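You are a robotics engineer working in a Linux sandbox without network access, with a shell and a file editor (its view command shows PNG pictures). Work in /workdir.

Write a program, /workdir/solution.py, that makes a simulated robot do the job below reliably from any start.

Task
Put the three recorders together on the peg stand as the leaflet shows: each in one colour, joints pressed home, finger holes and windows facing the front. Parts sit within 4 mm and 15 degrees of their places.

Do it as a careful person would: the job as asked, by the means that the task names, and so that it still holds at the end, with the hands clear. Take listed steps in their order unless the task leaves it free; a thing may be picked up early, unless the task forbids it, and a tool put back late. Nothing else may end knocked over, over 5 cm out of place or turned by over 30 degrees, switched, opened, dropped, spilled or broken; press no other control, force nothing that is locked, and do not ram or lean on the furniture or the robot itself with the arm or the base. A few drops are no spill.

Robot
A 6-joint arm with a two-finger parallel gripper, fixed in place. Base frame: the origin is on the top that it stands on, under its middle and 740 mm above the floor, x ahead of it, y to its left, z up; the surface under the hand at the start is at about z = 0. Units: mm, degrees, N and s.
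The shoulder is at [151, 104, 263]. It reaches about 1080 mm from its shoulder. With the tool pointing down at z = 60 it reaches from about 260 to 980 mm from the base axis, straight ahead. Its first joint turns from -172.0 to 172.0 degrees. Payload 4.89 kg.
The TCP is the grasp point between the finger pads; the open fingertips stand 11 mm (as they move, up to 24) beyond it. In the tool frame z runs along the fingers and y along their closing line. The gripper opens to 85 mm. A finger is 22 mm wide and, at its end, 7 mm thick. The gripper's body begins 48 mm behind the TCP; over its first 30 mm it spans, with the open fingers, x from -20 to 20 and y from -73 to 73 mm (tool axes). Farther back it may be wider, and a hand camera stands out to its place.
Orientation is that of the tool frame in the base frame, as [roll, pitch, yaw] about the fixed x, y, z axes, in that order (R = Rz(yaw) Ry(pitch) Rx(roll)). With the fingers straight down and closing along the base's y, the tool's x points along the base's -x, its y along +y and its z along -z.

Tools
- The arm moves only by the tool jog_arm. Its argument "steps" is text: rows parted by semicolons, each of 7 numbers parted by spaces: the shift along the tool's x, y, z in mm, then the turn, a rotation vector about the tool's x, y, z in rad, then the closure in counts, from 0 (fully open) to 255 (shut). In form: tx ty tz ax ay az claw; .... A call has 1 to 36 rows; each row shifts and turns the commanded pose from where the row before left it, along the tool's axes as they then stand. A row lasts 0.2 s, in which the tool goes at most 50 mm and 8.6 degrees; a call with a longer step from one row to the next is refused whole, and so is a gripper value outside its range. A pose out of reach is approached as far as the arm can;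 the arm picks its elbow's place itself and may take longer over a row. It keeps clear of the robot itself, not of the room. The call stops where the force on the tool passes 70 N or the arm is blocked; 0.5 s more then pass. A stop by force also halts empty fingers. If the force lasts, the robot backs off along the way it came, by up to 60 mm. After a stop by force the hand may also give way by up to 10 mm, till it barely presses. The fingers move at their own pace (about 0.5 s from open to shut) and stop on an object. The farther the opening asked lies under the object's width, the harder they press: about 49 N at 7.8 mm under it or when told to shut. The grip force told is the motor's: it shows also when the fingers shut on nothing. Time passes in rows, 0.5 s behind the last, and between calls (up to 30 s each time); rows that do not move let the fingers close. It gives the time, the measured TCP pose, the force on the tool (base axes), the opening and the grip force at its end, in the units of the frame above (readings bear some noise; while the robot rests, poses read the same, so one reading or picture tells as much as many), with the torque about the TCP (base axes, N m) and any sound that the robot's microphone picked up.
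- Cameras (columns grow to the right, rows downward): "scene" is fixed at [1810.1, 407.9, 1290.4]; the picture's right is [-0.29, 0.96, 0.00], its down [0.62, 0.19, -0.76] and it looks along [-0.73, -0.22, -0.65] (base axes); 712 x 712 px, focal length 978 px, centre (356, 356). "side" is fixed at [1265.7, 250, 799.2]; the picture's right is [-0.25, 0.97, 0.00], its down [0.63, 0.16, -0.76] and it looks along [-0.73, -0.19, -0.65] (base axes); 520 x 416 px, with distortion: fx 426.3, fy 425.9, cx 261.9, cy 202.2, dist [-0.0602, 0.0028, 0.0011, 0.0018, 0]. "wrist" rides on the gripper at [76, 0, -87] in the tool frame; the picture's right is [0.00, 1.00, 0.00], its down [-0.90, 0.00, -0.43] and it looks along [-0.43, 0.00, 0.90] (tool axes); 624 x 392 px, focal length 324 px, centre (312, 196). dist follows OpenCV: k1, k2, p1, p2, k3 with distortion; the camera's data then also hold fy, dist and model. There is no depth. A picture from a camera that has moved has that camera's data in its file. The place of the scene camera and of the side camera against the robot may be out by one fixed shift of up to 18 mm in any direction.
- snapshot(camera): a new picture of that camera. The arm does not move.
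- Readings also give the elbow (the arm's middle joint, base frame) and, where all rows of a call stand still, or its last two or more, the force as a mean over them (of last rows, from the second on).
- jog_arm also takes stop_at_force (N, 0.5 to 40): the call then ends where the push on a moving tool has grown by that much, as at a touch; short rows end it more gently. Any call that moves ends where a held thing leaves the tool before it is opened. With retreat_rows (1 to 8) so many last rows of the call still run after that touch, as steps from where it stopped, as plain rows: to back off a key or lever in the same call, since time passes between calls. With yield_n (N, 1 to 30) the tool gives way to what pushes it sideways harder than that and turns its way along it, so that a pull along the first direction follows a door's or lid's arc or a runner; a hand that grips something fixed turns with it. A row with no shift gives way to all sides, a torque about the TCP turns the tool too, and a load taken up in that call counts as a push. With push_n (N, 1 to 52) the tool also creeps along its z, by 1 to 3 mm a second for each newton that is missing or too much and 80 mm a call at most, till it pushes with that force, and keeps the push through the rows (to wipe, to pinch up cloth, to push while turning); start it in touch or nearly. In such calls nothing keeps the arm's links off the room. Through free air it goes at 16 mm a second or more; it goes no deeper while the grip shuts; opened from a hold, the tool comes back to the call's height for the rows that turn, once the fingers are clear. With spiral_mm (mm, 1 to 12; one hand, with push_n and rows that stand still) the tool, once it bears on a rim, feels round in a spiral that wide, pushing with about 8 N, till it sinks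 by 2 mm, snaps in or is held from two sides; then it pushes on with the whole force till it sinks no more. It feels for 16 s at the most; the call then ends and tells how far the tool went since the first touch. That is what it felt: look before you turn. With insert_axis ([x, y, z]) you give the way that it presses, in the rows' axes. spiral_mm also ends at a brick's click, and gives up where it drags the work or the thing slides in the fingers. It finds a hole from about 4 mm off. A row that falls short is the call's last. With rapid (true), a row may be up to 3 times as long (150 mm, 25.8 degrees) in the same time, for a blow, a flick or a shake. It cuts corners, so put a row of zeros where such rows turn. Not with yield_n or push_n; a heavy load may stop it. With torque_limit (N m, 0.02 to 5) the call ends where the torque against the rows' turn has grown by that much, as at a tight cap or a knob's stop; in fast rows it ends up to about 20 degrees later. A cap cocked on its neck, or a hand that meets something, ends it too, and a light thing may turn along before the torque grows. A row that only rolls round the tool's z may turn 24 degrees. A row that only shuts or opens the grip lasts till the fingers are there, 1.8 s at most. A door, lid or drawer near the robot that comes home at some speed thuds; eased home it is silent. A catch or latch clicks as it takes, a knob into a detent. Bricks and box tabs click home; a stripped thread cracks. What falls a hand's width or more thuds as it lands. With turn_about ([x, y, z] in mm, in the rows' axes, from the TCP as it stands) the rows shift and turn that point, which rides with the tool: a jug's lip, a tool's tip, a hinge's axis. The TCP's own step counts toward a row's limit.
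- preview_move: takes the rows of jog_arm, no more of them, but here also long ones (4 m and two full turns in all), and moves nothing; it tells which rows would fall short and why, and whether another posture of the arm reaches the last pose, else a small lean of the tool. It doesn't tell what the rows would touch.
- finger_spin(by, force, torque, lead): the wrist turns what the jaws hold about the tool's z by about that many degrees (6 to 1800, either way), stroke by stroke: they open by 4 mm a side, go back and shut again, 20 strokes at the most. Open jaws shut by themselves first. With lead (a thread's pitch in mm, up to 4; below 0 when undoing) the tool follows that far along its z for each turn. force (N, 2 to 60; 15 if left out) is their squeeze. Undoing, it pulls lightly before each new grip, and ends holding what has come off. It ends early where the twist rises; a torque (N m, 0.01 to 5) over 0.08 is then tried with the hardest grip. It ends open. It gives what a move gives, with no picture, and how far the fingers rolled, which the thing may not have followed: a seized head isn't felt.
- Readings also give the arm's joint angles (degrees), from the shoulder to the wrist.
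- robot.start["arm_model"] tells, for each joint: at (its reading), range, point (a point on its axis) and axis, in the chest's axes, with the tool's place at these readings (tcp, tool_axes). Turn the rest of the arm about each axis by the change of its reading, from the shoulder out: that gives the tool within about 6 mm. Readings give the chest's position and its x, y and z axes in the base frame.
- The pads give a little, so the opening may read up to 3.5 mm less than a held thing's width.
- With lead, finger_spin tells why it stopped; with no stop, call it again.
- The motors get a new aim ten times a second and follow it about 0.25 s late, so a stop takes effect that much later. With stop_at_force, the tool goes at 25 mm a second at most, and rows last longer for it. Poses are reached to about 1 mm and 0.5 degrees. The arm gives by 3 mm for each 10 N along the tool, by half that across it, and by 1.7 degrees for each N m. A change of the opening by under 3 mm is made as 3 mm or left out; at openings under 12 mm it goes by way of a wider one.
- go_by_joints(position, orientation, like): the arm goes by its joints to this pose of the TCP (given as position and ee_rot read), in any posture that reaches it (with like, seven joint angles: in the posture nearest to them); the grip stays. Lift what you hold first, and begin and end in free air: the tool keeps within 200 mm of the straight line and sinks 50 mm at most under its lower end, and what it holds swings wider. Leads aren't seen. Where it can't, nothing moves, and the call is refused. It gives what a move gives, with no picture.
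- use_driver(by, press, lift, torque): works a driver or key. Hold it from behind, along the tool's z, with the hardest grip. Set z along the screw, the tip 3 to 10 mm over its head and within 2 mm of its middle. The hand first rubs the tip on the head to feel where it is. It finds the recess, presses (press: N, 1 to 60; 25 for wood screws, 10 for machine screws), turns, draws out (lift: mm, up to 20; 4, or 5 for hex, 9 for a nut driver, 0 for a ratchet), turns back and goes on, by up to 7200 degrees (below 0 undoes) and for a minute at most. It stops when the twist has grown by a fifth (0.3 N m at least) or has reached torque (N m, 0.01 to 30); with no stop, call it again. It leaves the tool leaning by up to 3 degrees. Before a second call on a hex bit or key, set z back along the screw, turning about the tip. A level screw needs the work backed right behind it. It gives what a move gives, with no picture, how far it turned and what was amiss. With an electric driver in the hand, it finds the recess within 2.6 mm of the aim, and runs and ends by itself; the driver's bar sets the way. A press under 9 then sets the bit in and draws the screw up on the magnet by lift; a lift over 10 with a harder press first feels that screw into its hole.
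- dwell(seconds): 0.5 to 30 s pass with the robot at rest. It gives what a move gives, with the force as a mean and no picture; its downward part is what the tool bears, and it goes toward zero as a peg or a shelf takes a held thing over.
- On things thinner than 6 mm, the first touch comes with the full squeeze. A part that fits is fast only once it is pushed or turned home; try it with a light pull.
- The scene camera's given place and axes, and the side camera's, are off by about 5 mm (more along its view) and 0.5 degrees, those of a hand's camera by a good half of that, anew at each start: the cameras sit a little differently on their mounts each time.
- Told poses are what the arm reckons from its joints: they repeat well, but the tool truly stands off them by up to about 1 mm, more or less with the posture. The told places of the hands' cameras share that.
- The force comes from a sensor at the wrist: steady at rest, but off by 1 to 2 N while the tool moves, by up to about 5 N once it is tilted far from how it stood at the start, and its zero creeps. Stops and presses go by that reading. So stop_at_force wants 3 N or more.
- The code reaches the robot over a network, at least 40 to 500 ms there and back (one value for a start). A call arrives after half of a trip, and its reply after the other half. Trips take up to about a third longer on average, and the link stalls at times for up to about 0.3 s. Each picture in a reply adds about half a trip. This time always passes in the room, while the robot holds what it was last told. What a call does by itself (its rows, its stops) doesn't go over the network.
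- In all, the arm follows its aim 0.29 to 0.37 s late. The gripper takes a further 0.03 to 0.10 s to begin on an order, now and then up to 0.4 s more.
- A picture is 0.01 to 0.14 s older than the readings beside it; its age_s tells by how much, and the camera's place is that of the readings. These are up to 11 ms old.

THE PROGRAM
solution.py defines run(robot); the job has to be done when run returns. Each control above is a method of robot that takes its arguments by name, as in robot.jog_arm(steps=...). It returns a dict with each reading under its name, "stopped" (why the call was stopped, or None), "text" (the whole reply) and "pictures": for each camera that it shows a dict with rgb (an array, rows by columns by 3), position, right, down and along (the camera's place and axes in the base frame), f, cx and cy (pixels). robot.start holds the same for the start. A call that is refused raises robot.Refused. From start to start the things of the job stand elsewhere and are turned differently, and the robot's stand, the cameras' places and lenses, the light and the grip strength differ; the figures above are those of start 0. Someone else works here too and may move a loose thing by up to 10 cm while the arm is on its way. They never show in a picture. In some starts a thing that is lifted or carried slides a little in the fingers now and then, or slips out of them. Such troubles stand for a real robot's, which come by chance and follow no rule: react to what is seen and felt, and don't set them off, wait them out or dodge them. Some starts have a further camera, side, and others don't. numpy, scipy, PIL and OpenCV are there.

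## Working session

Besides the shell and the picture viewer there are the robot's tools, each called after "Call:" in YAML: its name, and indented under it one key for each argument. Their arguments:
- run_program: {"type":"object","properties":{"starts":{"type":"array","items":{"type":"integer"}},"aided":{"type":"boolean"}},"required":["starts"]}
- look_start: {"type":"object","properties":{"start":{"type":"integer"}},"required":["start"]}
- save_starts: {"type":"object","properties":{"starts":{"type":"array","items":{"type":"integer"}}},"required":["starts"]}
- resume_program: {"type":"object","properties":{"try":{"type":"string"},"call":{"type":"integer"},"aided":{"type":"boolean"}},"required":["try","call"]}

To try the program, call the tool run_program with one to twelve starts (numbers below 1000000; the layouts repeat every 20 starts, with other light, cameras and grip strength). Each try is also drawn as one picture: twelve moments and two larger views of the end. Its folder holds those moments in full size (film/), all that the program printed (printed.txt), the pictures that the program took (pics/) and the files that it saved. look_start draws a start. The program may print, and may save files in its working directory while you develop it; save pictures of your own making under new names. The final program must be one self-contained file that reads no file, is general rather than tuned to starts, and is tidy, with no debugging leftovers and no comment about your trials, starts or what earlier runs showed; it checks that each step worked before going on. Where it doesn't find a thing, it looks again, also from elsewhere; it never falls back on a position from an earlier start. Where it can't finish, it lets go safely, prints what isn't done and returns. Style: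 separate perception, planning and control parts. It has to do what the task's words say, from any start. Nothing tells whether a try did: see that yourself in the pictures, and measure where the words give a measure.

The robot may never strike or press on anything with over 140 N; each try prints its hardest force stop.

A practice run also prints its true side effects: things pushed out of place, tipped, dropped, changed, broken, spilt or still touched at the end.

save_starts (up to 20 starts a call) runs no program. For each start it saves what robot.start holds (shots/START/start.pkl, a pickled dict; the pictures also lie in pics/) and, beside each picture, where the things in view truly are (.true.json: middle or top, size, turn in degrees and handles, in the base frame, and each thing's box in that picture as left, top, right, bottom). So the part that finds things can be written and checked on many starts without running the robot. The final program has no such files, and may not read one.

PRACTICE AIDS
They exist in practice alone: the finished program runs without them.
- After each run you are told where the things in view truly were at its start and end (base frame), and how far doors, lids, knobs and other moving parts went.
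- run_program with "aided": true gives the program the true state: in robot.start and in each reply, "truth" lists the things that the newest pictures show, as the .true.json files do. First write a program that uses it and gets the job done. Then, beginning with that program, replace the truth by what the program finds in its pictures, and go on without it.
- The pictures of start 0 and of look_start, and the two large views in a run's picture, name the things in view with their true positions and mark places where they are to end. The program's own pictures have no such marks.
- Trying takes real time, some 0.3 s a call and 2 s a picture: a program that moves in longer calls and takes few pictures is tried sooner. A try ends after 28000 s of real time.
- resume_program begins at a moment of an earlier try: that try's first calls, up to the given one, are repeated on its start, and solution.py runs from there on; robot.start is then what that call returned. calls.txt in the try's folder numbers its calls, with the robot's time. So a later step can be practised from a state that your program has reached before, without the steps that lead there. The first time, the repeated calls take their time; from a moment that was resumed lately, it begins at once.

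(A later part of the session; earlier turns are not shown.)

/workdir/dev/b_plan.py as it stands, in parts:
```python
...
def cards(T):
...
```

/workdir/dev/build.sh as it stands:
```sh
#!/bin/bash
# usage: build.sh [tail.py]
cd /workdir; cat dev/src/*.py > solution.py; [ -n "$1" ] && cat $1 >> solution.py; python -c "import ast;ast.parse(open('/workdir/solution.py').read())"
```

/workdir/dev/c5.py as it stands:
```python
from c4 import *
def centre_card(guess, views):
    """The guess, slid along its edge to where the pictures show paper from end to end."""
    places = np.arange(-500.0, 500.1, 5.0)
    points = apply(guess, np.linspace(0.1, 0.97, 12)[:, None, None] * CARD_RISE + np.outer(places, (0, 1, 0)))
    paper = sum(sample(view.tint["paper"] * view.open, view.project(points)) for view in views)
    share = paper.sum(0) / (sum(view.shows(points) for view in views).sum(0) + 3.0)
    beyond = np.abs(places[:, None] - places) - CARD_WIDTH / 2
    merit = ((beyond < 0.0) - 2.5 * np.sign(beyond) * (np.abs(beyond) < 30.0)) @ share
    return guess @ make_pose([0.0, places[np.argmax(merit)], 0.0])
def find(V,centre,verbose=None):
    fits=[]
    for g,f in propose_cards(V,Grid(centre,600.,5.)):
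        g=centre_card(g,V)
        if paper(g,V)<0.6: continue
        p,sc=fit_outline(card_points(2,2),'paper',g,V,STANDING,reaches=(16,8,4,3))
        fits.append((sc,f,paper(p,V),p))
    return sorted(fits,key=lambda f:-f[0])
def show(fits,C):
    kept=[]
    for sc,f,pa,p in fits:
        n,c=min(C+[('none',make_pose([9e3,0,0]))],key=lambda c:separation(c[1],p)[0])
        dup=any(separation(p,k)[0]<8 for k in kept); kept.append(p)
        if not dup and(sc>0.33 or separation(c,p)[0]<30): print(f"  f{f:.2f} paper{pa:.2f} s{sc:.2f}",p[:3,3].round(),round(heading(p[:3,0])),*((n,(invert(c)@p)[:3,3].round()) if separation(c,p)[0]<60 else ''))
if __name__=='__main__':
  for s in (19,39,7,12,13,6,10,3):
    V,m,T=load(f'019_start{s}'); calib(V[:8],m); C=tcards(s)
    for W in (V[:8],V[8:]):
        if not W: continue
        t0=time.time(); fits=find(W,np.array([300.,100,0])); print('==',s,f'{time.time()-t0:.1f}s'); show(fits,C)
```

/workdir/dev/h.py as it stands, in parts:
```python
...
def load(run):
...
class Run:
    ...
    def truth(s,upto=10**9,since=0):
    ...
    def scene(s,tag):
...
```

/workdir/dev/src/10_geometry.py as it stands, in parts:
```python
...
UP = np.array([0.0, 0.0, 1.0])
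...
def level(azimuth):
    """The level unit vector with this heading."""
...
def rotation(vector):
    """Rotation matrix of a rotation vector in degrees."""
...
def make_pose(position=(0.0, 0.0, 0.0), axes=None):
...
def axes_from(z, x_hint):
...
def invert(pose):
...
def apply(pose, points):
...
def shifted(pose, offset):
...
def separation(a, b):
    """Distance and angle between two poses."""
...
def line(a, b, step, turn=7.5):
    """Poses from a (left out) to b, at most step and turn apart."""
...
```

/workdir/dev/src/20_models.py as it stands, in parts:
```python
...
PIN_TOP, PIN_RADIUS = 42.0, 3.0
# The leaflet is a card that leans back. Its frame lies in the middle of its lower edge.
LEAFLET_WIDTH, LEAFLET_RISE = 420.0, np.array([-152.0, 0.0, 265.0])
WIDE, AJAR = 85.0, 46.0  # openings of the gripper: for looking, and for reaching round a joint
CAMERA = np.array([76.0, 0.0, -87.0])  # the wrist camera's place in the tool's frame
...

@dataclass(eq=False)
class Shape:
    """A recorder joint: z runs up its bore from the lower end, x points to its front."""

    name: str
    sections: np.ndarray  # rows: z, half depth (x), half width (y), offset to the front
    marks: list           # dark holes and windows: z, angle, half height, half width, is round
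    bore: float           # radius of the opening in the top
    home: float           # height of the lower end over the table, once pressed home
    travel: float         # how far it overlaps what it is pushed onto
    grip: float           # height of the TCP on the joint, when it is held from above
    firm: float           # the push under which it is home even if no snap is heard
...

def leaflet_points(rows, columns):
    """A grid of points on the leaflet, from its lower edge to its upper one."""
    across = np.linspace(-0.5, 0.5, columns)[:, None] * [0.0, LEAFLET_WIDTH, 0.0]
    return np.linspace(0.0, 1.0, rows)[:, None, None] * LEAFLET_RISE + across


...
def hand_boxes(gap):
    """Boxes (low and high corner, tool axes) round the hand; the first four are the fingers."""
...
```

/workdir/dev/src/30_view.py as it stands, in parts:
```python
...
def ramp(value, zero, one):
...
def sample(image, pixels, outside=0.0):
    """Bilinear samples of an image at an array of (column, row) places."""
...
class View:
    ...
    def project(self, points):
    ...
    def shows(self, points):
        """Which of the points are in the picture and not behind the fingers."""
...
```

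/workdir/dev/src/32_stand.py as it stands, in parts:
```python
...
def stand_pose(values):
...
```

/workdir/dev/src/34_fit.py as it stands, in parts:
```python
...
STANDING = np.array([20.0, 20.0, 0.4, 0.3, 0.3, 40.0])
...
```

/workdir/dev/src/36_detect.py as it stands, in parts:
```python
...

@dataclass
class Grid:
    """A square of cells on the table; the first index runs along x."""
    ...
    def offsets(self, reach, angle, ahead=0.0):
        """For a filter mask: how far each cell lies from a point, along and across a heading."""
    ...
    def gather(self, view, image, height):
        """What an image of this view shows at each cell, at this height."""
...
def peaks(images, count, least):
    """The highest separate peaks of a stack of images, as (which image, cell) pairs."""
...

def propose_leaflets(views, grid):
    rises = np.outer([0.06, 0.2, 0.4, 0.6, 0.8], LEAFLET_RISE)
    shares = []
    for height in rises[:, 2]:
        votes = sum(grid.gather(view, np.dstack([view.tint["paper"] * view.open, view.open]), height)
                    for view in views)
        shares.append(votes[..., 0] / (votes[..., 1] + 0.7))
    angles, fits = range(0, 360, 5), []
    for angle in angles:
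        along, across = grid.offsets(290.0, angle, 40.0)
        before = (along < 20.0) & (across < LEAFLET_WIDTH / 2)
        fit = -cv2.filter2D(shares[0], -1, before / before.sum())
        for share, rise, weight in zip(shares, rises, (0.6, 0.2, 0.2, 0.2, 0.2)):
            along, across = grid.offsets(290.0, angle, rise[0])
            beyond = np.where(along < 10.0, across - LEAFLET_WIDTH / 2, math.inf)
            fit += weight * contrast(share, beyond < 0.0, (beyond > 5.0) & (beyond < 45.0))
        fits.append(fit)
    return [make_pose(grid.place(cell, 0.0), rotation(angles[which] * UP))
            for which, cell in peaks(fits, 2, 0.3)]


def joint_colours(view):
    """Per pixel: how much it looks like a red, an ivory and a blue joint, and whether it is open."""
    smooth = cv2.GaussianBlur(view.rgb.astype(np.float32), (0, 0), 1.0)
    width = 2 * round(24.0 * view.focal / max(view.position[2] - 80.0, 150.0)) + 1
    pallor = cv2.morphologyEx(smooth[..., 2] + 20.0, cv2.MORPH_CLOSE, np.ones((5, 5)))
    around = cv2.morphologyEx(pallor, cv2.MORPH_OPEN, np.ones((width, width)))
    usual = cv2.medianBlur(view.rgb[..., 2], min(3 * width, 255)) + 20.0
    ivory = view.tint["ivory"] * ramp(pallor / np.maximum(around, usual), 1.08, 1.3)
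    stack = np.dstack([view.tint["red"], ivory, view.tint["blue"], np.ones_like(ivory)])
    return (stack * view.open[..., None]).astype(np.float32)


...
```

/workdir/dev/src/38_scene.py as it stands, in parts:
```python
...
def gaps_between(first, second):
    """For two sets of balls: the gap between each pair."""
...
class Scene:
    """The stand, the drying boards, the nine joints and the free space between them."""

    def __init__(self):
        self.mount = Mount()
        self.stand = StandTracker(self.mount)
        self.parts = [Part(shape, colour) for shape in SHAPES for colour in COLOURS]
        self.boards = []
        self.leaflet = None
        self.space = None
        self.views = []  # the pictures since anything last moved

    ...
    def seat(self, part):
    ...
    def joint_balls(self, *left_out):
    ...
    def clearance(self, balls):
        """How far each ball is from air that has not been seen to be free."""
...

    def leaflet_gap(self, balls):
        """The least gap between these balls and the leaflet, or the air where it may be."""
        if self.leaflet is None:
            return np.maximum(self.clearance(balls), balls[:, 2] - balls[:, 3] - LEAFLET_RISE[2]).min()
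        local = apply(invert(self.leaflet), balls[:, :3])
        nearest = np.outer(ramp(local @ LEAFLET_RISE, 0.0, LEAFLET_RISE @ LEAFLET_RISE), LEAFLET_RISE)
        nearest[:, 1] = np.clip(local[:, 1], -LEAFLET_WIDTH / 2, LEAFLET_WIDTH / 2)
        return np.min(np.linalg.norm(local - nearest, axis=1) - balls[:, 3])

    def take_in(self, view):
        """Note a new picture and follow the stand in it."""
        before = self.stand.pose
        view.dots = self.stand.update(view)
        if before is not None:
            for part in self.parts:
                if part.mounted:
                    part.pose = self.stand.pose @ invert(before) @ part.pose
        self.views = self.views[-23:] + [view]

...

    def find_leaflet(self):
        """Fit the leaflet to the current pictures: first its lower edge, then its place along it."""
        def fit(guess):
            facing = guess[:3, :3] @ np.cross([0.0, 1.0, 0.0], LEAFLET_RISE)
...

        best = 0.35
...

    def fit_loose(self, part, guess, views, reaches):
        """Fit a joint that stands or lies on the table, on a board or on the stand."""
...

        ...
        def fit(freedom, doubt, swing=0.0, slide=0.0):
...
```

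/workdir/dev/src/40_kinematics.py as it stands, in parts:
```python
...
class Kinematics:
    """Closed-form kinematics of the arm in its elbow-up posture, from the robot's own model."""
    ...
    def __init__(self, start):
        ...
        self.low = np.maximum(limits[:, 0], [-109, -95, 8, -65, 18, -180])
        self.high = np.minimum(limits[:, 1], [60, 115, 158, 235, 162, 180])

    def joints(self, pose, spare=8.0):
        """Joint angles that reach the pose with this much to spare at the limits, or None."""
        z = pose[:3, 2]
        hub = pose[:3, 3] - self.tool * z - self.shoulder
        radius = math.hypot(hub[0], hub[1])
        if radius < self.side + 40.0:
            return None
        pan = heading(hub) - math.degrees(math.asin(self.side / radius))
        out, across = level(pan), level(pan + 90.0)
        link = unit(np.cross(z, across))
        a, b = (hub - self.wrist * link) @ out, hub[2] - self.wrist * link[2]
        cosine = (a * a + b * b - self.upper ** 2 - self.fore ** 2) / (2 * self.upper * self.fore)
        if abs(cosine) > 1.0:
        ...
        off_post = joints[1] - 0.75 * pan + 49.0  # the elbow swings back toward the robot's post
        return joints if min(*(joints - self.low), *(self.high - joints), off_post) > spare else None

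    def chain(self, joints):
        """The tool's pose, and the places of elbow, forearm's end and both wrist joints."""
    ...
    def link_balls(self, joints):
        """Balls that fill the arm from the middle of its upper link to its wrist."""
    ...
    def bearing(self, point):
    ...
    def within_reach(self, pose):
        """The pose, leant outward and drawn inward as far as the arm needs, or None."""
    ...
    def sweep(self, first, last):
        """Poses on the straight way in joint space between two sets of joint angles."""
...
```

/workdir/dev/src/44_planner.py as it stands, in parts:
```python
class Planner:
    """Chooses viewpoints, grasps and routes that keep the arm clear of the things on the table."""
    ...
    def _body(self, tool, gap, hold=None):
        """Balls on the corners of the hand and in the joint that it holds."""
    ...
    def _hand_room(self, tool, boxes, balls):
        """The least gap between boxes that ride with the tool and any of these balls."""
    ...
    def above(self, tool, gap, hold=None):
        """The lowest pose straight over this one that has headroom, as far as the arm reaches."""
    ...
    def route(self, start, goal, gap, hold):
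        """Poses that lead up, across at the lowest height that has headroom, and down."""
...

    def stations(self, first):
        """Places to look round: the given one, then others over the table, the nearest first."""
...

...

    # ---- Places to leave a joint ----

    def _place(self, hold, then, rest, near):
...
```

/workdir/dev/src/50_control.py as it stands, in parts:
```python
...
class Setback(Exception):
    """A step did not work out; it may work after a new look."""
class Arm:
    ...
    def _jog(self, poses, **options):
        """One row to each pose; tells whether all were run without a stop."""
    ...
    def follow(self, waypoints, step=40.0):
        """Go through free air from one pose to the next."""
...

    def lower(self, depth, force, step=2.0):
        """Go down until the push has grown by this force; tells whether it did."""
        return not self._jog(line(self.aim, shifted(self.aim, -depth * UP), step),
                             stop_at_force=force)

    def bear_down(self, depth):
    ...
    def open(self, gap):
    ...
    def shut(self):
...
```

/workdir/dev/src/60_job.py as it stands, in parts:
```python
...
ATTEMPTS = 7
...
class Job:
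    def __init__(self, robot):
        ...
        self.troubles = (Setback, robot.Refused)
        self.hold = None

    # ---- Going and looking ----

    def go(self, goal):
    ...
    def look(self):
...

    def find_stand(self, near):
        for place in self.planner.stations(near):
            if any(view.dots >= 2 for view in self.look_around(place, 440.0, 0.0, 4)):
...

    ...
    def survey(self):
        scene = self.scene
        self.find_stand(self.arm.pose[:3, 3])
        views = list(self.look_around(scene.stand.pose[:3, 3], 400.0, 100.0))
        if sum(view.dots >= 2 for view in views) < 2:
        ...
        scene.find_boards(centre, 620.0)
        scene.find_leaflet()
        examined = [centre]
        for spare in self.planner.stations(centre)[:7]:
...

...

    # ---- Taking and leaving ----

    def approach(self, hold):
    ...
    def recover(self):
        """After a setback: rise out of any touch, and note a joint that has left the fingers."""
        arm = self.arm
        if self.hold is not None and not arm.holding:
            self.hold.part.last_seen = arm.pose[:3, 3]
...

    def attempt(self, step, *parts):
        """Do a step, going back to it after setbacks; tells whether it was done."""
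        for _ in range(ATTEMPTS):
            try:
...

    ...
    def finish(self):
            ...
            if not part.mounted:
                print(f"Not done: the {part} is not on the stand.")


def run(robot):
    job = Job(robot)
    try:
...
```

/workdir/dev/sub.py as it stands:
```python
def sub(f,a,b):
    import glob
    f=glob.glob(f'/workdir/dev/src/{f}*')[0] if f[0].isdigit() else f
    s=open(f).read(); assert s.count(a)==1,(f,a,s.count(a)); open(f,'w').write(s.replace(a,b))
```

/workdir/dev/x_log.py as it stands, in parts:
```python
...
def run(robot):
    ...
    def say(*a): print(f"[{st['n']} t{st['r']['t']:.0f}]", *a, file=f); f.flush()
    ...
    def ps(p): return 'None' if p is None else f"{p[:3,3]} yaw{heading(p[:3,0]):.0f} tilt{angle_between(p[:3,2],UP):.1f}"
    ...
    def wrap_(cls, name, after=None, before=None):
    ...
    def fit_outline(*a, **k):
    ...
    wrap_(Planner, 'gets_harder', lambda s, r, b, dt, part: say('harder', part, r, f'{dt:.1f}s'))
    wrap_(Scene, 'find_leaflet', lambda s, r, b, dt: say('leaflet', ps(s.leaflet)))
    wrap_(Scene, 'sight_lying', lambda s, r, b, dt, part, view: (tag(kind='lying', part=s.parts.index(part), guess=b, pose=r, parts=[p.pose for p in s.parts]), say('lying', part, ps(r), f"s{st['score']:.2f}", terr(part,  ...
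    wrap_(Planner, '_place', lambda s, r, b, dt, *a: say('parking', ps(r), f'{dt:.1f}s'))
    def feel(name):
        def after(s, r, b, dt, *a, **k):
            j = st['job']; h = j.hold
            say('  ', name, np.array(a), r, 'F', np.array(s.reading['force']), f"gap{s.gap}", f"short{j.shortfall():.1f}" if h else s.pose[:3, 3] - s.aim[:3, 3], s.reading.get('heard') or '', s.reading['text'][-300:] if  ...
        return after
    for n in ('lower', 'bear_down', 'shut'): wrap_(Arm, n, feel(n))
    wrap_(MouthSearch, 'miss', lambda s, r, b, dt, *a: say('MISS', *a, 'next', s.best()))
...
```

```bash
cd /workdir/dev && cp -r src src_before_cards && cat > e.py <<'E'
from sub import sub
import re,glob
sub('20','''# The leaflet is a card that leans back. Its frame lies in the middle of its lower edge.
LEAFLET_WIDTH, LEAFLET_RISE = 420.0, np.array([-152.0, 0.0, 265.0])
''','''# The leaflet and cards like it lean back. A card's frame lies in the middle of its lower edge.
CARD_WIDTH, CARD_RISE = 420.0, np.array([-152.0, 0.0, 265.0])
CARD_LIFTS = (0.0, 76.0)  # that edge rests on the table or is raised on a foot
''')
sub('20','''@dataclass
class Hold:''','''@dataclass(eq=False)
class Card:
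    pose: np.ndarray
    home: np.ndarray = None  # where it belongs, while it has been moved out of the arm's way

    def __str__(self):
        return "card beside the robot"


@dataclass
class Hold:''')
sub('20','''def leaflet_points(rows, columns):
    """A grid of points on the leaflet, from its lower edge to its upper one."""
    across = np.linspace(-0.5, 0.5, columns)[:, None] * [0.0, LEAFLET_WIDTH, 0.0]
    return np.linspace(0.0, 1.0, rows)[:, None, None] * LEAFLET_RISE + across
''','''def card_points(rows, columns, width=CARD_WIDTH):
    """A grid of points on a card, from its lower edge to its upper one."""
    across = np.linspace(-0.5, 0.5, columns)[:, None] * [0.0, width, 0.0]
    return np.linspace(0.0, 1.0, rows)[:, None, None] * CARD_RISE + across


def card_rim(pose):
    """Points along the sides and the upper edge of a card."""
    points = card_points(31, 29)
    return apply(pose, np.vstack([points[:, 0], points[-1], points[:, -1]]))
''')
f='/workdir/dev/src/36_detect.py'; s=open(f).read()
a=s.index('def propose_leaflets'); b=s.index('def joint_colours')
s=s[:a]+'''def centre_card(guess, views):
    """The guess, slid along its edge to where there is paper from end to end, and how much."""
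    points = card_points(12, 201, width=1000.0)[1:-1]
    seen = apply(guess, points)
    paper = sum(sample(view.tint["paper"] * view.open, view.project(seen)) for view in views)
    share = paper.sum(0) / (sum(view.shows(seen) for view in views).sum(0) + 3.0)
    places = points[0, :, 1]
    beyond = np.abs(places[:, None] - places) - CARD_WIDTH / 2
    best = np.argmax(((beyond < 0.0) - 2.5 * np.sign(beyond) * (np.abs(beyond) < 30.0)) @ share)
    return guess @ make_pose([0.0, places[best], 0.0]), share[beyond[best] < 0.0].mean()


def propose_cards(views, grid):
    """Rough poses of cards, from straight edges of paper at the height of their upper one."""
    angles = np.arange(0.0, 180.0, 2.0)
    images = [np.dstack([cv2.GaussianBlur(np.sqrt(np.float32(view.rgb[..., 2])), (0, 0), 1.5),
                         view.open, cv2.blur(view.tint["paper"], (7, 7))]) for view in views]
    for top in np.add(CARD_LIFTS, CARD_RISE[2]):
        grain, shown = 0.0, 0.7  # edges as complex numbers with twice the angle of their normal
        for view, image in zip(views, images):
            shade, clear, paper = np.moveaxis(grid.gather(view, image, top), 2, 0)
            slope = ndimage.sobel(shade, 0) + 1j * ndimage.sobel(shade, 1)
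            clear = ndimage.minimum_filter(clear, 3)
            grain += clear * ramp(paper, 0.0, 0.3) * slope ** 2 / (np.abs(slope) ** 2 + 6.0)
            shown += clear
        fits = []
        for angle in angles:
            along, across = grid.offsets(250.0, angle)
            on_line, beyond = ramp(along, grid.pitch, 0.0), across - CARD_WIDTH / 2
            mask = on_line * -np.sign(beyond) * (beyond < 40.0) * grid.pitch / CARD_WIDTH
            fits.append(cv2.filter2D(np.real(grain / np.exp(2j * np.radians(angle))) / shown, -1, mask))
        for (which, cell), flip in itertools.product(peaks(fits, 10, 0.12), (0.0, 180.0)):
            edge = make_pose(grid.place(cell, top), rotation((angles[which] + flip) * UP))
            guess, paper = centre_card(edge @ make_pose(-CARD_RISE), views)
            if paper > 0.65:
                yield guess


'''+s[b:]
open(f,'w').write(s)
sub('38','''"""The stand, the drying boards, the nine joints and the free space between them."""''','''"""The stand, the drying boards, the nine joints, the cards and the free space between them."""''')
sub('38','        self.leaflet = None\n','        self.cards = []\n')
f='/workdir/dev/src/38_scene.py'; s=open(f).read()
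a=s.index('    def leaflet_gap'); b=s.index('    def take_in')
s=s[:a]+'''    def card_gap(self, balls, left_out=None):
        """The least gap between these balls and the cards, or the air where the leaflet may be."""
        if not self.cards:
            return np.maximum(self.clearance(balls), balls[:, 2] - balls[:, 3] - CARD_RISE[2]).min()
        least = math.inf
        for card in self.cards:
            if card is not left_out:
                local = apply(invert(card.pose), balls[:, :3])
                nearest = np.outer(ramp(local @ CARD_RISE, 0.0, CARD_RISE @ CARD_RISE), CARD_RISE)
                nearest[:, 1] = np.clip(local[:, 1], -CARD_WIDTH / 2, CARD_WIDTH / 2)
                least = min(least, np.min(np.linalg.norm(local - nearest, axis=1) - balls[:, 3]))
        return least

'''+s[b:]
a=s.index('    def find_leaflet'); b=s.index('    def fit_loose')
s=s[:a]+'''    def find_cards(self, centre):
        """Look for cards in the current pictures; a known card follows the best fit near it."""
        fits = [fit_outline(card_points(2, 2), "paper", guess, self.views, STANDING,
                            reaches=(16, 8, 4, 3), others=self.joint_balls())
                for guess in propose_cards(self.views, Grid(centre, 650.0, 5.0))]
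        settled = []
        for pose, score in sorted(fits, key=lambda fit: -fit[1]):
            known = [card for card in self.cards
                     if np.linalg.norm(apply(card.pose - pose, CARD_RISE / 2)) < 150.0]
            if score > 0.45 and not any(card in settled for card in known):
                if not known:
                    self.cards.append(Card(pose))
                settled.append((known or self.cards)[-1])
                settled[-1].pose = pose

'''+s[b:]
open(f,'w').write(s)

sub('40','''        self.high = np.minimum(limits[:, 1], [60, 115, 158, 235, 162, 180])
''','''        self.high = np.minimum(limits[:, 1], [60, 115, 158, 235, 162, 180])
        self.fence = np.zeros((0, 3))  # points that the shoulder and the upper arm must not touch

    def keep_off(self, points):
        self.fence = points[np.linalg.norm(points - self.shoulder, axis=1) < 380.0]

    def shoulder_gap(self, pan, lift, points):
        """The least gap between these points and the shoulder's housing or the upper arm."""
        if not len(points):
            return math.inf
        x, y, z = ((points - self.shoulder) @ rotation(pan * UP) @ rotation([0.0, lift, 0.0])).T
        housing = np.maximum(np.maximum(np.abs(x), np.abs(z)) - 60.0, np.abs(y - 104.0) - 104.0)
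        return np.minimum(housing, np.hypot(np.hypot(x, y - 138.0), np.minimum(z, 0.0)) - 45.0).min()
''')
sub('40','''        return joints if min(*(joints - self.low), *(self.high - joints), off_post) > spare else None
''','''        if min(*(joints - self.low), *(self.high - joints), off_post) <= spare:
            return None
        return joints if self.shoulder_gap(*joints[:2], self.fence) > spare - 4.0 else None
''')
f='/workdir/dev/src/44_planner.py'; s=open(f).read().replace('leaflet_gap','card_gap'); open(f,'w').write(s)
sub('44','''    def stations(self, first):''','''    def lookouts(self, rest):
        """Joint angles for looking all round from high up, with the shoulder as at these ones."""
        upper = self.kinematics.upper * math.cos(math.radians(rest[1]))
        for height, pitch, order in ((520.0, 0.0, 1), (640.0, -18.0, -1)):
            rise = height + self.kinematics.tool - self.kinematics.shoulder[2] - upper
            fore = math.degrees(math.acos(np.clip(rise / self.kinematics.fore, -0.5, 0.65)))
            for swing, roll in ((102, -135), (102, -45), (78, 45), (78, 135))[::order]:
                yield np.array([*rest[:2], max(fore - rest[1], 20.0), fore - pitch, swing, roll])

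    def stations(self, first):''')
sub('44','''    # ---- Places to leave a joint ----
''','''    # ---- Cards in the shoulder's way ----

    def _swing_room(self, pose, pans):
        """The least gap that the shoulder leaves to a card with this pose as the arm swings."""
        rim = card_rim(pose)
        return min(self.kinematics.shoulder_gap(pan, lift, rim)
                   for pan in pans for lift in range(-30, 46, 15))

    def clear_place(self, card, work):
        """Where to slide a card that bars the arm from working round this place, else None."""
        pans = self.kinematics.bearing(work) + np.arange(-65.0, 15.0, 3.0)
        if self._swing_room(card.pose, pans) > 3.0:
            return None
        pose, along = card.pose, card.pose[:3, 1] * [1, 1, 0]
        outward = along * np.sign(along @ (pose[:3, 3] - self.kinematics.shoulder))
        while self._swing_room(pose, range(-100, 50, 3)) < 8.0:
            pose = shifted(pose, 3.0 * outward)
        return pose

    def card_grasp(self, card, shift):
        """A pose of the tool that pinches a card's upper edge and can go this far with it, or None."""
        obstacles, best, least = self.scene.obstacles(), None, math.inf
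        for place, slant, side in itertools.product(range(-190, 191, 38), range(-45, 46, 15), (1, -1)):
            axes = axes_from(-CARD_RISE, level(90.0 * side)) @ rotation([0.0, slant, 0.0])
            tool = card.pose @ make_pose(CARD_RISE + place * level(90.0), axes)
            cost, room = abs(place) / 40.0 + abs(slant) / 10.0, 40.0
            for pose in (tool, shifted(tool, shift)):
                for back in (0.0, 70.0):
                    there = pose @ make_pose(-back * UP)
                    joints = self.kinematics.joints(there) if cost < least else None
                    if joints is None:
                        cost = math.inf
                        continue
                    balls = np.vstack([self._body(there, AJAR), self.kinematics.link_balls(joints)])
                    others = [np.pad(card_rim(other.pose), ((0, 0), (0, 1)))
                              for other in self.scene.cards if other is not card]
                    things = np.vstack([obstacles, [(0.0, 0.0, 0.0, 0.0)]] + others)
                    room = min(room, self.scene.card_gap(balls, card), gaps_between(balls, things).min(),
                               self._hand_room(there, hand_boxes(AJAR), things))
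            cost += 200.0 / room if room > 8.0 else math.inf
            if cost < least:
                best, least = tool, cost
        return best

    # ---- Places to leave a joint ----
''')
sub('50','''    def lower(self, depth, force, step=2.0):
        """Go down until the push has grown by this force; tells whether it did."""
        return not self._jog(line(self.aim, shifted(self.aim, -depth * UP), step),
                             stop_at_force=force)
''','''    def feel(self, shift, force, step=2.0):
        """Go this far, or until the push has grown by this force; tells whether it did."""
        return not self._jog(line(self.aim, shifted(self.aim, shift), step), stop_at_force=force)

    def lower(self, depth, force, step=2.0):
        return self.feel(-depth * UP, force, step)
''')
sub('60','''        self.hold = None

    # ---- Going and looking ----
''','''        self.rest = self.arm.joints  # here the shoulder is clear of all things in their places
        self.hold = None

    # ---- Going and looking ----
''')
sub('60','''    def find_stand(self, near):
''','''    def overview(self):
        """From the posture of rest, without moving the shoulder: look all round for the cards."""
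        self.arm.open(WIDE)
        self.scene.views = []
        for joints in self.planner.lookouts(self.rest):
            self.arm.follow(self.kinematics.sweep(self.arm.joints, joints))
            self.look()
        self.scene.find_cards(self.arm.pose[:3, 3])
        self.mind_cards()

    def mind_cards(self):
        self.kinematics.keep_off(np.vstack([np.zeros((0, 3))] + [
            card_rim(card.pose) for card in self.scene.cards]))

    def find_stand(self, near):
''')
sub('60','''        scene.find_leaflet()
''','''        if not scene.cards:
            scene.find_cards(centre)
''')
sub('60','''    # ---- Taking and leaving ----
''','''    # ---- Making room for the shoulder ----

    def slide(self, card, goal):
        """Pinch a card by its upper edge and draw it over the table to this place."""
        arm, shift = self.arm, (goal - card.pose)[:3, 3] * [1, 1, 0]
        tool = self.planner.card_grasp(card, shift)
        if tool is None:
            raise Setback("the hand cannot take it")
        back = -60.0 * tool[:3, 2]
        self.go(self.planner.above(shifted(tool, back), arm.gap))
        arm.open(AJAR)
        arm.follow([shifted(tool, back)], step=20.0)
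        try:
            if arm.feel(-back, 5.0, step=5.0):
                raise Setback("the hand met something on its way to it")
            arm.shut()
            stuck = arm.feel(shift, 15.0, step=4.0)
            card.pose = shifted(card.pose, (arm.pose - tool)[:3, 3] * [1, 1, 0])
            self.mind_cards()
            if stuck:
                raise Setback("it does not slide")
        finally:
            arm.open(AJAR)
            arm.follow([shifted(arm.aim, back)], step=15.0)

    def arrange_cards(self, goal_of):
        """Slide cards until pictures show that none of them has a place left to go to."""
        for _ in range(3):
            moves = [(card, goal_of(card)) for card in self.scene.cards]
            moves = [move for move in moves if move[1] is not None]
            if not moves:
                return
            for card, goal in moves:
                card.home = card.pose if card.home is None else card.home
                self.attempt(functools.partial(self.slide, goal=goal), card, tries=1)
            self.go(self.kinematics.chain(next(self.planner.lookouts(self.rest)))[0])
            self.overview()

    def make_room(self):
        self.overview()
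        work = (self.arm.pose if self.scene.stand.pose is None else self.scene.stand.pose)[:3, 3]
        self.arrange_cards(lambda card: self.planner.clear_place(card, work))

    def put_cards_back(self):
        self.arrange_cards(lambda card: card.home if card.astray else None)

    # ---- Taking and leaving ----
''')
sub('20','''        return "card beside the robot"
''','''        return "card beside the robot"

    @property
    def astray(self):
        return self.home is not None and separation(self.pose, self.home)[0] > 10.0
''')
sub('60','''    def attempt(self, step, *parts):
        """Do a step, going back to it after setbacks; tells whether it was done."""
        for _ in range(ATTEMPTS):''','''    def attempt(self, step, *parts, tries=ATTEMPTS):
        """Do a step, going back to it after setbacks; tells whether it was done."""
        for _ in range(tries):''')
sub('60','''        scene = self.scene
        if not self.attempt(self.survey):''','''        scene = self.scene
        self.attempt(self.make_room, tries=2)
        if not self.attempt(self.survey):''')
sub('60','''        arm = self.arm
        self.reaches(self.kinematics.within_reach(''','''        self.attempt(self.put_cards_back, tries=2)
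        arm = self.arm
        self.reaches(self.kinematics.within_reach(''')
sub('60','''                print(f"Not done: the {part} is not on the stand.")
''','''                print(f"Not done: the {part} is not on the stand.")
        for card in self.scene.cards:
            if card.astray:
                print(f"Not done: a {card} is not back in its place.")
''')
sub('/workdir/dev/x_log.py',"""    wrap_(Scene, 'find_leaflet', lambda s, r, b, dt: say('leaflet', ps(s.leaflet)))
""","""    wrap_(Scene, 'find_cards', lambda s, r, b, dt, c: say('cards', [ps(c.pose) for c in s.cards], f'{dt:.1f}s'))
    wrap_(Planner, 'card_grasp', lambda s, r, b, dt, c, sh: say('pinch', ps(c.pose), sh, ps(r), r is not None and s.kinematics.joints(r), f'{dt:.1f}s'))
""")
sub('/workdir/dev/x_log.py',"""    for n in ('lower', 'bear_down', 'shut'): wrap_(Arm, n, feel(n))""","""    for n in ('feel', 'bear_down', 'shut'): wrap_(Arm, n, feel(n))""")
sub('/workdir/dev/x_log.py',"""say('  ', name, np.array(a), r,""","""say('  ', name, *[np.array(x) for x in a], r,""")
E
python3 e.py && cat > c7.py <<'E'
from h import *
from t import truth
def tcards(s):
    return [(t['name'],make_pose([*t['centre'][:2],t['size'][2]-265],rotation((t['yaw']-90)*UP))@make_pose([96.5,0,0])) for t in truth(s%20) if t['name'] in('leaflet','patch chart')]
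if __name__=='__main__':
  for s in (6,7,9,11,12,13,19,10,1):
    st=pickle.load(open(f'/workdir/shots/{s}/start.pkl','rb')); K=Kinematics(st); S=Scene(); P=Planner(K,S)
    t=[t for t in truth(s) if 'stand' in t['name']][0]; S.stand.pose=stand_pose([*t['centre'][:2],t['yaw']-90])
    S.cards=[Card(c) for n,c in tcards(s)]; mind=lambda:K.keep_off(np.vstack([card_rim(c.pose) for c in S.cards])); mind()
    q=np.array(st['joint angles'])[K.MOVING]; L=list(P.lookouts(q)); at=K.chain(L[-1])[0]
    print('==',s)
    if s in (7,1):
        for l in L: print('   ',l.round(),apply(K.chain(l)[0],CAMERA).round(),K.chain(l)[0][:3,:3]@[-.43,0,.9],K.joints(K.chain(l)[0]) is not None)
    for back in (0,1):
      for c in S.cards:
        t0=time.time(); g=c.home if back else P.clear_place(c,S.stand.pose[:3,3])
        if g is None: continue
        sh=(g-c.pose)[:3,3]; tool=P.card_grasp(c,sh)
        print(c.pose[:3,3].round(),round(np.linalg.norm(sh)),tool is not None and ((invert(c.pose)@tool)[:3,3].round(),K.joints(tool).round()),end=' ')
        if tool is not None:
            b=tool@make_pose(-60*UP); up=P.above(b,WIDE); r=P.route(at,up,WIDE,None); print(up[2,3].round(),r and len(r),f'{time.time()-t0:.1f}s'); at=shifted(b,sh)
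        c.home=c.pose; c.pose=g; mind()
      for p in S.parts: p.pose=S.seat(p)
E
export OMP_NUM_THREADS=1 OPENBLAS_NUM_THREADS=1; python3 c7.py
```

```text
== 6
[382. 203.   0.] 72 (array([-152.,    0.,  265.]), array([  47.,   18.,   99.,   68.,  110., -157.])) 412.0 24 0.5s
[432. 255.   0.] 72 (array([-152.,    0.,  265.]), array([  47.,   27.,   86.,   64.,  110., -157.])) 412.0 3 0.4s
== 7
    [  25.   19.   57.   76.  102. -135.] [645. 330. 622.] [-0.32 -0.03 -0.94] True
    [ 25.  19.  57.  76. 102. -45.] [547. 284. 622.] [ 0.23  0.23 -0.94] True
    [25. 19. 57. 76. 78. 45.] [475. 437. 622.] [ 0.32  0.03 -0.94] True
    [ 25.  19.  57.  76.  78. 135.] [572. 483. 622.] [-0.23 -0.23 -0.94] True
    [ 25.  19.  38.  75.  78. 135.] [557. 476. 796.] [ 0.05 -0.1  -0.99] True
    [25. 19. 38. 75. 78. 45.] [464. 432. 763.] [ 0.57  0.15 -0.8 ] True
    [ 25.  19.  38.  75. 102. -45.] [537. 279. 763.] [ 0.48  0.35 -0.8 ] True
    [  25.   19.   38.   75.  102. -135.] [629. 322. 796.] [-0.04  0.1  -0.99] True
[126. 454.  75.] 27 (array([-152.,    0.,  265.]), array([ 24., -19., 123.,  93.,  62., -24.])) 412.0 42 0.5s
[145. 473.  75.] 27 (array([-152.,    0.,  265.]), array([ 25., -14., 120.,  95.,  62., -22.])) 412.0 3 0.4s
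== 9
[357. 213.   0.] 42 (array([-152.,    0.,  265.]), array([  49.,   13.,  102.,   77.,  108., -152.])) 410.0 26 0.4s
[391. 238.   0.] 42 (array([-152.,    0.,  265.]), array([  48.,   18.,   96.,   76.,  108., -153.])) 410.0 3 0.2s
== 11
== 12
[126. 454.  75.] 27 (array([-152.,    0.,  265.]), array([ 24., -19., 123.,  93.,  62., -24.])) 412.0 22 0.4s
[145. 473.  75.] 27 (array([-152.,    0.,  265.]), array([ 26., -14., 120.,  95.,  62., -22.])) 412.0 3 0.4s
== 13
[425. 142.   0.] 84 False [126. 454.  75.] 27 (array([-152.,    0.,  265.]), array([ 24., -19., 123.,  93.,  62., -24.])) 412.0 45 0.5s
[485. 200.   0.] 84 False [145. 473.  75.] 27 (array([-152.,    0.,  265.]), array([ 26., -14., 120.,  95.,  62., -22.])) 412.0 3 0.4s
== 19
[490. 162.   0.] 24 (array([-152.,  190.,  265.]), array([ 40.,  28.,  83.,  97., 120.,   3.])) 415.0 26 0.5s
[163. 429.  75.] 42 (array([-152.,    0.,  265.]), array([ 22.,  -7., 111.,  78.,  70., 149.])) 410.0 36 0.6s
[507. 179.   0.] 24 (array([-152.,  190.,  265.]), array([ 40.,  41.,  62.,  71., 118.,  11.])) 410.0 47 0.5s
[192. 459.  75.] 42 (array([-152.,    0.,  265.]), array([ 21., -10., 116.,  93.,  63., -27.])) 412.0 51 0.7s
== 10
== 1
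    [ -52.  -18.   94.   76.  102. -135.] [ 346. -291.  622.] [-0.1   0.31 -0.94] True
    [-52. -18.  94.  76. 102. -45.] [ 280. -206.  622.] [ 0.27 -0.17 -0.94] True
    [-52. -18.  94.  76.  78.  45.] [ 415. -102.  622.] [ 0.1  -0.31 -0.94] True
    [-52. -18.  94.  76.  78. 135.] [ 480. -187.  622.] [-0.27  0.17 -0.94] True
    [-52. -18.  75.  75.  78. 135.] [ 470. -174.  796.] [-0.09 -0.07 -0.99] True
    [-52. -18.  75.  75.  78.  45.] [408. -93. 763.] [ 0.27 -0.53 -0.8 ] True
    [-52. -18.  75.  75. 102. -45.] [ 274. -197.  763.] [ 0.44 -0.39 -0.8 ] True
    [ -52.  -18.   75.   75.  102. -135.] [ 336. -278.  796.] [ 0.09  0.07 -0.99] True
```

```bash
cd /workdir/dev && cat > e.py <<'E'
from sub import sub
sub('40','[60, 115, 158','[75, 115, 158')
E
python3 e.py; export OMP_NUM_THREADS=1 OPENBLAS_NUM_THREADS=1; python3 c7.py | grep -v '^    '
cat > x_c2.py <<'E'


def run(robot):
    job = Job(robot); arm, K = job.arm, job.kinematics
    job.attempt(job.make_room, tries=1)
    if any(c.astray for c in job.scene.cards):
        b = K.bearing(job.scene.stand.pose[:3, 3])
        for q2, q3 in ((-25, 95), (35, 35)):
            for q1 in (b + 15, b - 62):
                job.reaches(K.chain(np.array([q1, q2, q3, 70, 90, -90.]))[0])
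        job.reaches(K.chain(next(job.planner.lookouts(job.rest)))[0]); job.overview()
        job.attempt(job.put_cards_back, tries=1)
    print(' ' * 600)
E
cat x_c2.py x_log.py > x_tmp.py; ./build.sh dev/x_tmp.py
```

```text
== 6
[382. 203.   0.] 72 (array([-152.,    0.,  265.]), array([  52.,    1.,  117.,   98.,  117., -166.])) 345.0 20 1.0s
[432. 255.   0.] 72 (array([-152.,    0.,  265.]), array([  51.,   10.,  107.,   98.,  117., -166.])) 415.0 3 0.6s
== 7
[126. 454.  75.] 27 (array([-152.,    0.,  265.]), array([ 24., -19., 123.,  93.,  62., -24.])) 412.0 42 0.5s
[145. 473.  75.] 27 (array([-152.,    0.,  265.]), array([ 25., -14., 120.,  95.,  62., -22.])) 412.0 3 0.5s
== 9
[357. 213.   0.] 42 (array([-152.,   38.,  265.]), array([  54.,    4.,  116.,  110.,  118., -160.])) 327.0 29 0.9s
[391. 238.   0.] 42 (array([-152.,   38.,  265.]), array([  52.,    9.,  111.,  110.,  119., -161.])) 407.0 3 0.4s
== 11
== 12
[126. 454.  75.] 27 (array([-152.,    0.,  265.]), array([ 24., -19., 123.,  93.,  62., -24.])) 412.0 22 0.6s
[145. 473.  75.] 27 (array([-152.,    0.,  265.]), array([ 26., -14., 120.,  95.,  62., -22.])) 412.0 3 0.6s
== 13
[425. 142.   0.] 84 False [126. 454.  75.] 27 (array([-152.,    0.,  265.]), array([ 24., -19., 123.,  93.,  62., -24.])) 412.0 45 0.6s
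[485. 200.   0.] 84 False [145. 473.  75.] 27 (array([-152.,    0.,  265.]), array([ 26., -14., 120.,  95.,  62., -22.])) 412.0 3 0.5s
== 19
[490. 162.   0.] 24 (array([-152.,  190.,  265.]), array([ 40.,  28.,  83.,  97., 120.,   3.])) 415.0 26 0.5s
[163. 429.  75.] 42 (array([-152.,    0.,  265.]), array([ 22.,  -7., 111.,  78.,  70., 149.])) 410.0 36 0.7s
[507. 179.   0.] 24 (array([-152.,  190.,  265.]), array([ 40.,  41.,  62.,  71., 118.,  11.])) 410.0 47 0.5s
[192. 459.  75.] 42 (array([-152.,    0.,  265.]), array([ 21., -10., 116.,  93.,  63., -27.])) 412.0 51 0.7s
== 10
== 1
```

Call:
run_program:
  starts: [6,12,13,19]
  aided: true

```text
start 6: the program ran to its end; ended at 231 s after 91 calls; force stops 0; side effects: none; picture: runs/020_start6/film.png
truly, at the start (base frame, mm): recorder peg stand middle [538.0, 161.0, 49.0], turned 26.0 degrees; recorder foot joint middle [718.0, 302.0, 43.0], turned -179.0 degrees; recorder foot joint middle [481.0, -113.0, 43.0], turned 108.0 degrees; recorder foot joint middle [528.0, -61.0, 43.0], turned 13.0 degrees; recorder middle joint middle [488.0, -215.0, 96.0], turned 78.0 degrees; recorder head joint middle [582.0, -111.0, 76.0], turned 98.0 degrees; recorder middle joint middle [867.0, 357.0, 96.0], turned 101.0 degrees; recorder head joint middle [788.0, 242.0, 76.0], turned 81.0 degrees; recorder middle joint middle [535.0, -163.0, 96.0], turned -7.0 degrees; recorder head joint middle [766.0, 341.0, 76.0], turned 16.0 degrees; leaflet middle [313.0, 270.0, 133.0], turned 46.0 degrees; patch chart middle [123.0, 457.0, 170.0], turned -135.0 degrees; drying board middle [797.0, 320.0, 21.0], turned 56.0 degrees
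truly, at the end (base frame, mm): recorder peg stand middle [538.0, 161.0, 49.0], turned 26.0 degrees; recorder foot joint middle [718.0, 302.0, 43.0], turned -179.0 degrees; recorder foot joint middle [481.0, -113.0, 43.0], turned 108.0 degrees; recorder foot joint middle [528.0, -61.0, 43.0], turned 13.0 degrees; recorder middle joint middle [488.0, -215.0, 96.0], turned 78.0 degrees; recorder head joint middle [582.0, -111.0, 76.0], turned 98.0 degrees; recorder middle joint middle [867.0, 357.0, 96.0], turned 101.0 degrees; recorder head joint middle [788.0, 242.0, 76.0], turned 81.0 degrees; recorder middle joint middle [535.0, -163.0, 96.0], turned -7.0 degrees; recorder head joint middle [766.0, 341.0, 76.0], turned 16.0 degrees

start 12: the program ran to its end; ended at 219 s after 91 calls; force stops 0; side effects: none; picture: runs/020_start12/film.png
truly, at the start (base frame, mm): recorder peg stand middle [629.0, 94.0, 49.0], turned 3.0 degrees; recorder foot joint middle [727.0, 279.0, 43.0], turned -19.0 degrees; recorder foot joint middle [371.0, -135.0, 43.0], turned 127.0 degrees; recorder foot joint middle [399.0, -70.0, 43.0], turned 32.0 degrees; recorder middle joint middle [411.0, -228.0, 96.0], turned 97.0 degrees; recorder head joint middle [551.0, -155.0, 16.0], turned 139.0 degrees; recorder middle joint middle [878.0, 328.0, 96.0], turned 91.0 degrees; recorder head joint middle [780.0, 227.0, 76.0], turned 71.0 degrees; recorder middle joint middle [438.0, -164.0, 96.0], turned 12.0 degrees; recorder head joint middle [776.0, 329.0, 76.0], turned 6.0 degrees; leaflet middle [512.0, 365.0, 133.0], turned 40.0 degrees; patch chart middle [194.0, 386.0, 170.0], turned -135.0 degrees
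truly, at the end (base frame, mm): recorder peg stand middle [629.0, 94.0, 49.0], turned 3.0 degrees; recorder foot joint middle [727.0, 279.0, 43.0], turned -19.0 degrees; recorder foot joint middle [371.0, -135.0, 43.0], turned 127.0 degrees; recorder foot joint middle [399.0, -70.0, 43.0], turned 32.0 degrees; recorder middle joint middle [411.0, -228.0, 96.0], turned 97.0 degrees; recorder head joint middle [551.0, -155.0, 16.0], turned 139.0 degrees; recorder middle joint middle [878.0, 328.0, 96.0], turned 91.0 degrees; recorder head joint middle [780.0, 227.0, 76.0], turned 71.0 degrees; recorder middle joint middle [438.0, -164.0, 96.0], turned 12.0 degrees; recorder head joint middle [776.0, 329.0, 76.0], turned 6.0 degrees

start 13: the program ran to its end; ended at 36 s after 16 calls; force stops 0; side effects: none; picture: runs/020_start13/film.png
truly, at the start (base frame, mm): recorder peg stand middle [673.0, 72.0, 49.0], turned 146.0 degrees; recorder foot joint middle [768.0, 195.0, 43.0], turned -25.0 degrees; recorder foot joint middle [371.0, -44.0, 43.0], turned 93.0 degrees; recorder foot joint middle [429.0, -5.0, 43.0], turned -2.0 degrees; recorder middle joint middle [353.0, -144.0, 96.0], turned 63.0 degrees; recorder head joint middle [470.0, -67.0, 76.0], turned 83.0 degrees; recorder middle joint middle [923.0, 228.0, 96.0], turned 85.0 degrees; recorder head joint middle [816.0, 138.0, 76.0], turned 65.0 degrees; recorder middle joint middle [411.0, -106.0, 96.0], turned -22.0 degrees; recorder head joint middle [822.0, 240.0, 76.0], turned 0.0 degrees; leaflet middle [358.0, 211.0, 133.0], turned 44.0 degrees; patch chart middle [194.0, 386.0, 170.0], turned -135.0 degrees
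truly, at the end (base frame, mm): recorder peg stand middle [673.0, 72.0, 49.0], turned 146.0 degrees; recorder foot joint middle [768.0, 195.0, 43.0], turned -25.0 degrees; recorder foot joint middle [371.0, -44.0, 43.0], turned 93.0 degrees; recorder foot joint middle [429.0, -5.0, 43.0], turned -2.0 degrees; recorder middle joint middle [353.0, -144.0, 96.0], turned 63.0 degrees; recorder head joint middle [470.0, -67.0, 76.0], turned 83.0 degrees; recorder middle joint middle [923.0, 228.0, 96.0], turned 85.0 degrees; recorder head joint middle [816.0, 138.0, 76.0], turned 65.0 degrees; recorder middle joint middle [411.0, -106.0, 96.0], turned -22.0 degrees; recorder head joint middle [822.0, 240.0, 76.0], turned 0.0 degrees

start 19: the program ran to its end; ended at 226 s after 94 calls; force stops 0; side effects: none; picture: runs/020_start19/film.png
truly, at the start (base frame, mm): recorder peg stand middle [612.0, 26.0, 49.0], turned 134.0 degrees; recorder foot joint middle [720.0, 219.0, 43.0], turned -20.0 degrees; recorder foot joint middle [562.0, -192.0, 43.0], turned 110.0 degrees; recorder foot joint middle [607.0, -138.0, 43.0], turned 15.0 degrees; recorder middle joint middle [574.0, -293.0, 96.0], turned 80.0 degrees; recorder head joint middle [664.0, -186.0, 76.0], turned 100.0 degrees; recorder middle joint middle [871.0, 266.0, 96.0], turned 90.0 degrees; recorder head joint middle [781.0, 141.0, 25.0], turned -102.0 degrees; recorder middle joint middle [619.0, -239.0, 96.0], turned -5.0 degrees; recorder head joint middle [770.0, 268.0, 76.0], turned 5.0 degrees; leaflet middle [422.0, 230.0, 133.0], turned 45.0 degrees; patch chart middle [231.0, 361.0, 170.0], turned -135.0 degrees; drying board middle [796.0, 242.0, 21.0], turned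 45.0 degrees
truly, at the end (base frame, mm): recorder peg stand middle [612.0, 26.0, 49.0], turned 134.0 degrees; recorder foot joint middle [720.0, 219.0, 43.0], turned -20.0 degrees; recorder foot joint middle [562.0, -192.0, 43.0], turned 110.0 degrees; recorder foot joint middle [607.0, -138.0, 43.0], turned 15.0 degrees; recorder middle joint middle [574.0, -293.0, 96.0], turned 80.0 degrees; recorder head joint middle [664.0, -186.0, 76.0], turned 100.0 degrees; recorder middle joint middle [871.0, 266.0, 96.0], turned 90.0 degrees; recorder head joint middle [781.0, 141.0, 25.0], turned -102.0 degrees; recorder middle joint middle [619.0, -239.0, 96.0], turned -5.0 degrees; recorder head joint middle [770.0, 268.0, 76.0], turned 5.0 degrees
card beside the robot: the hand met something on its way to it
card beside the robot: the hand met something on its way to it
card beside the robot: the hand met something on its way to it
```

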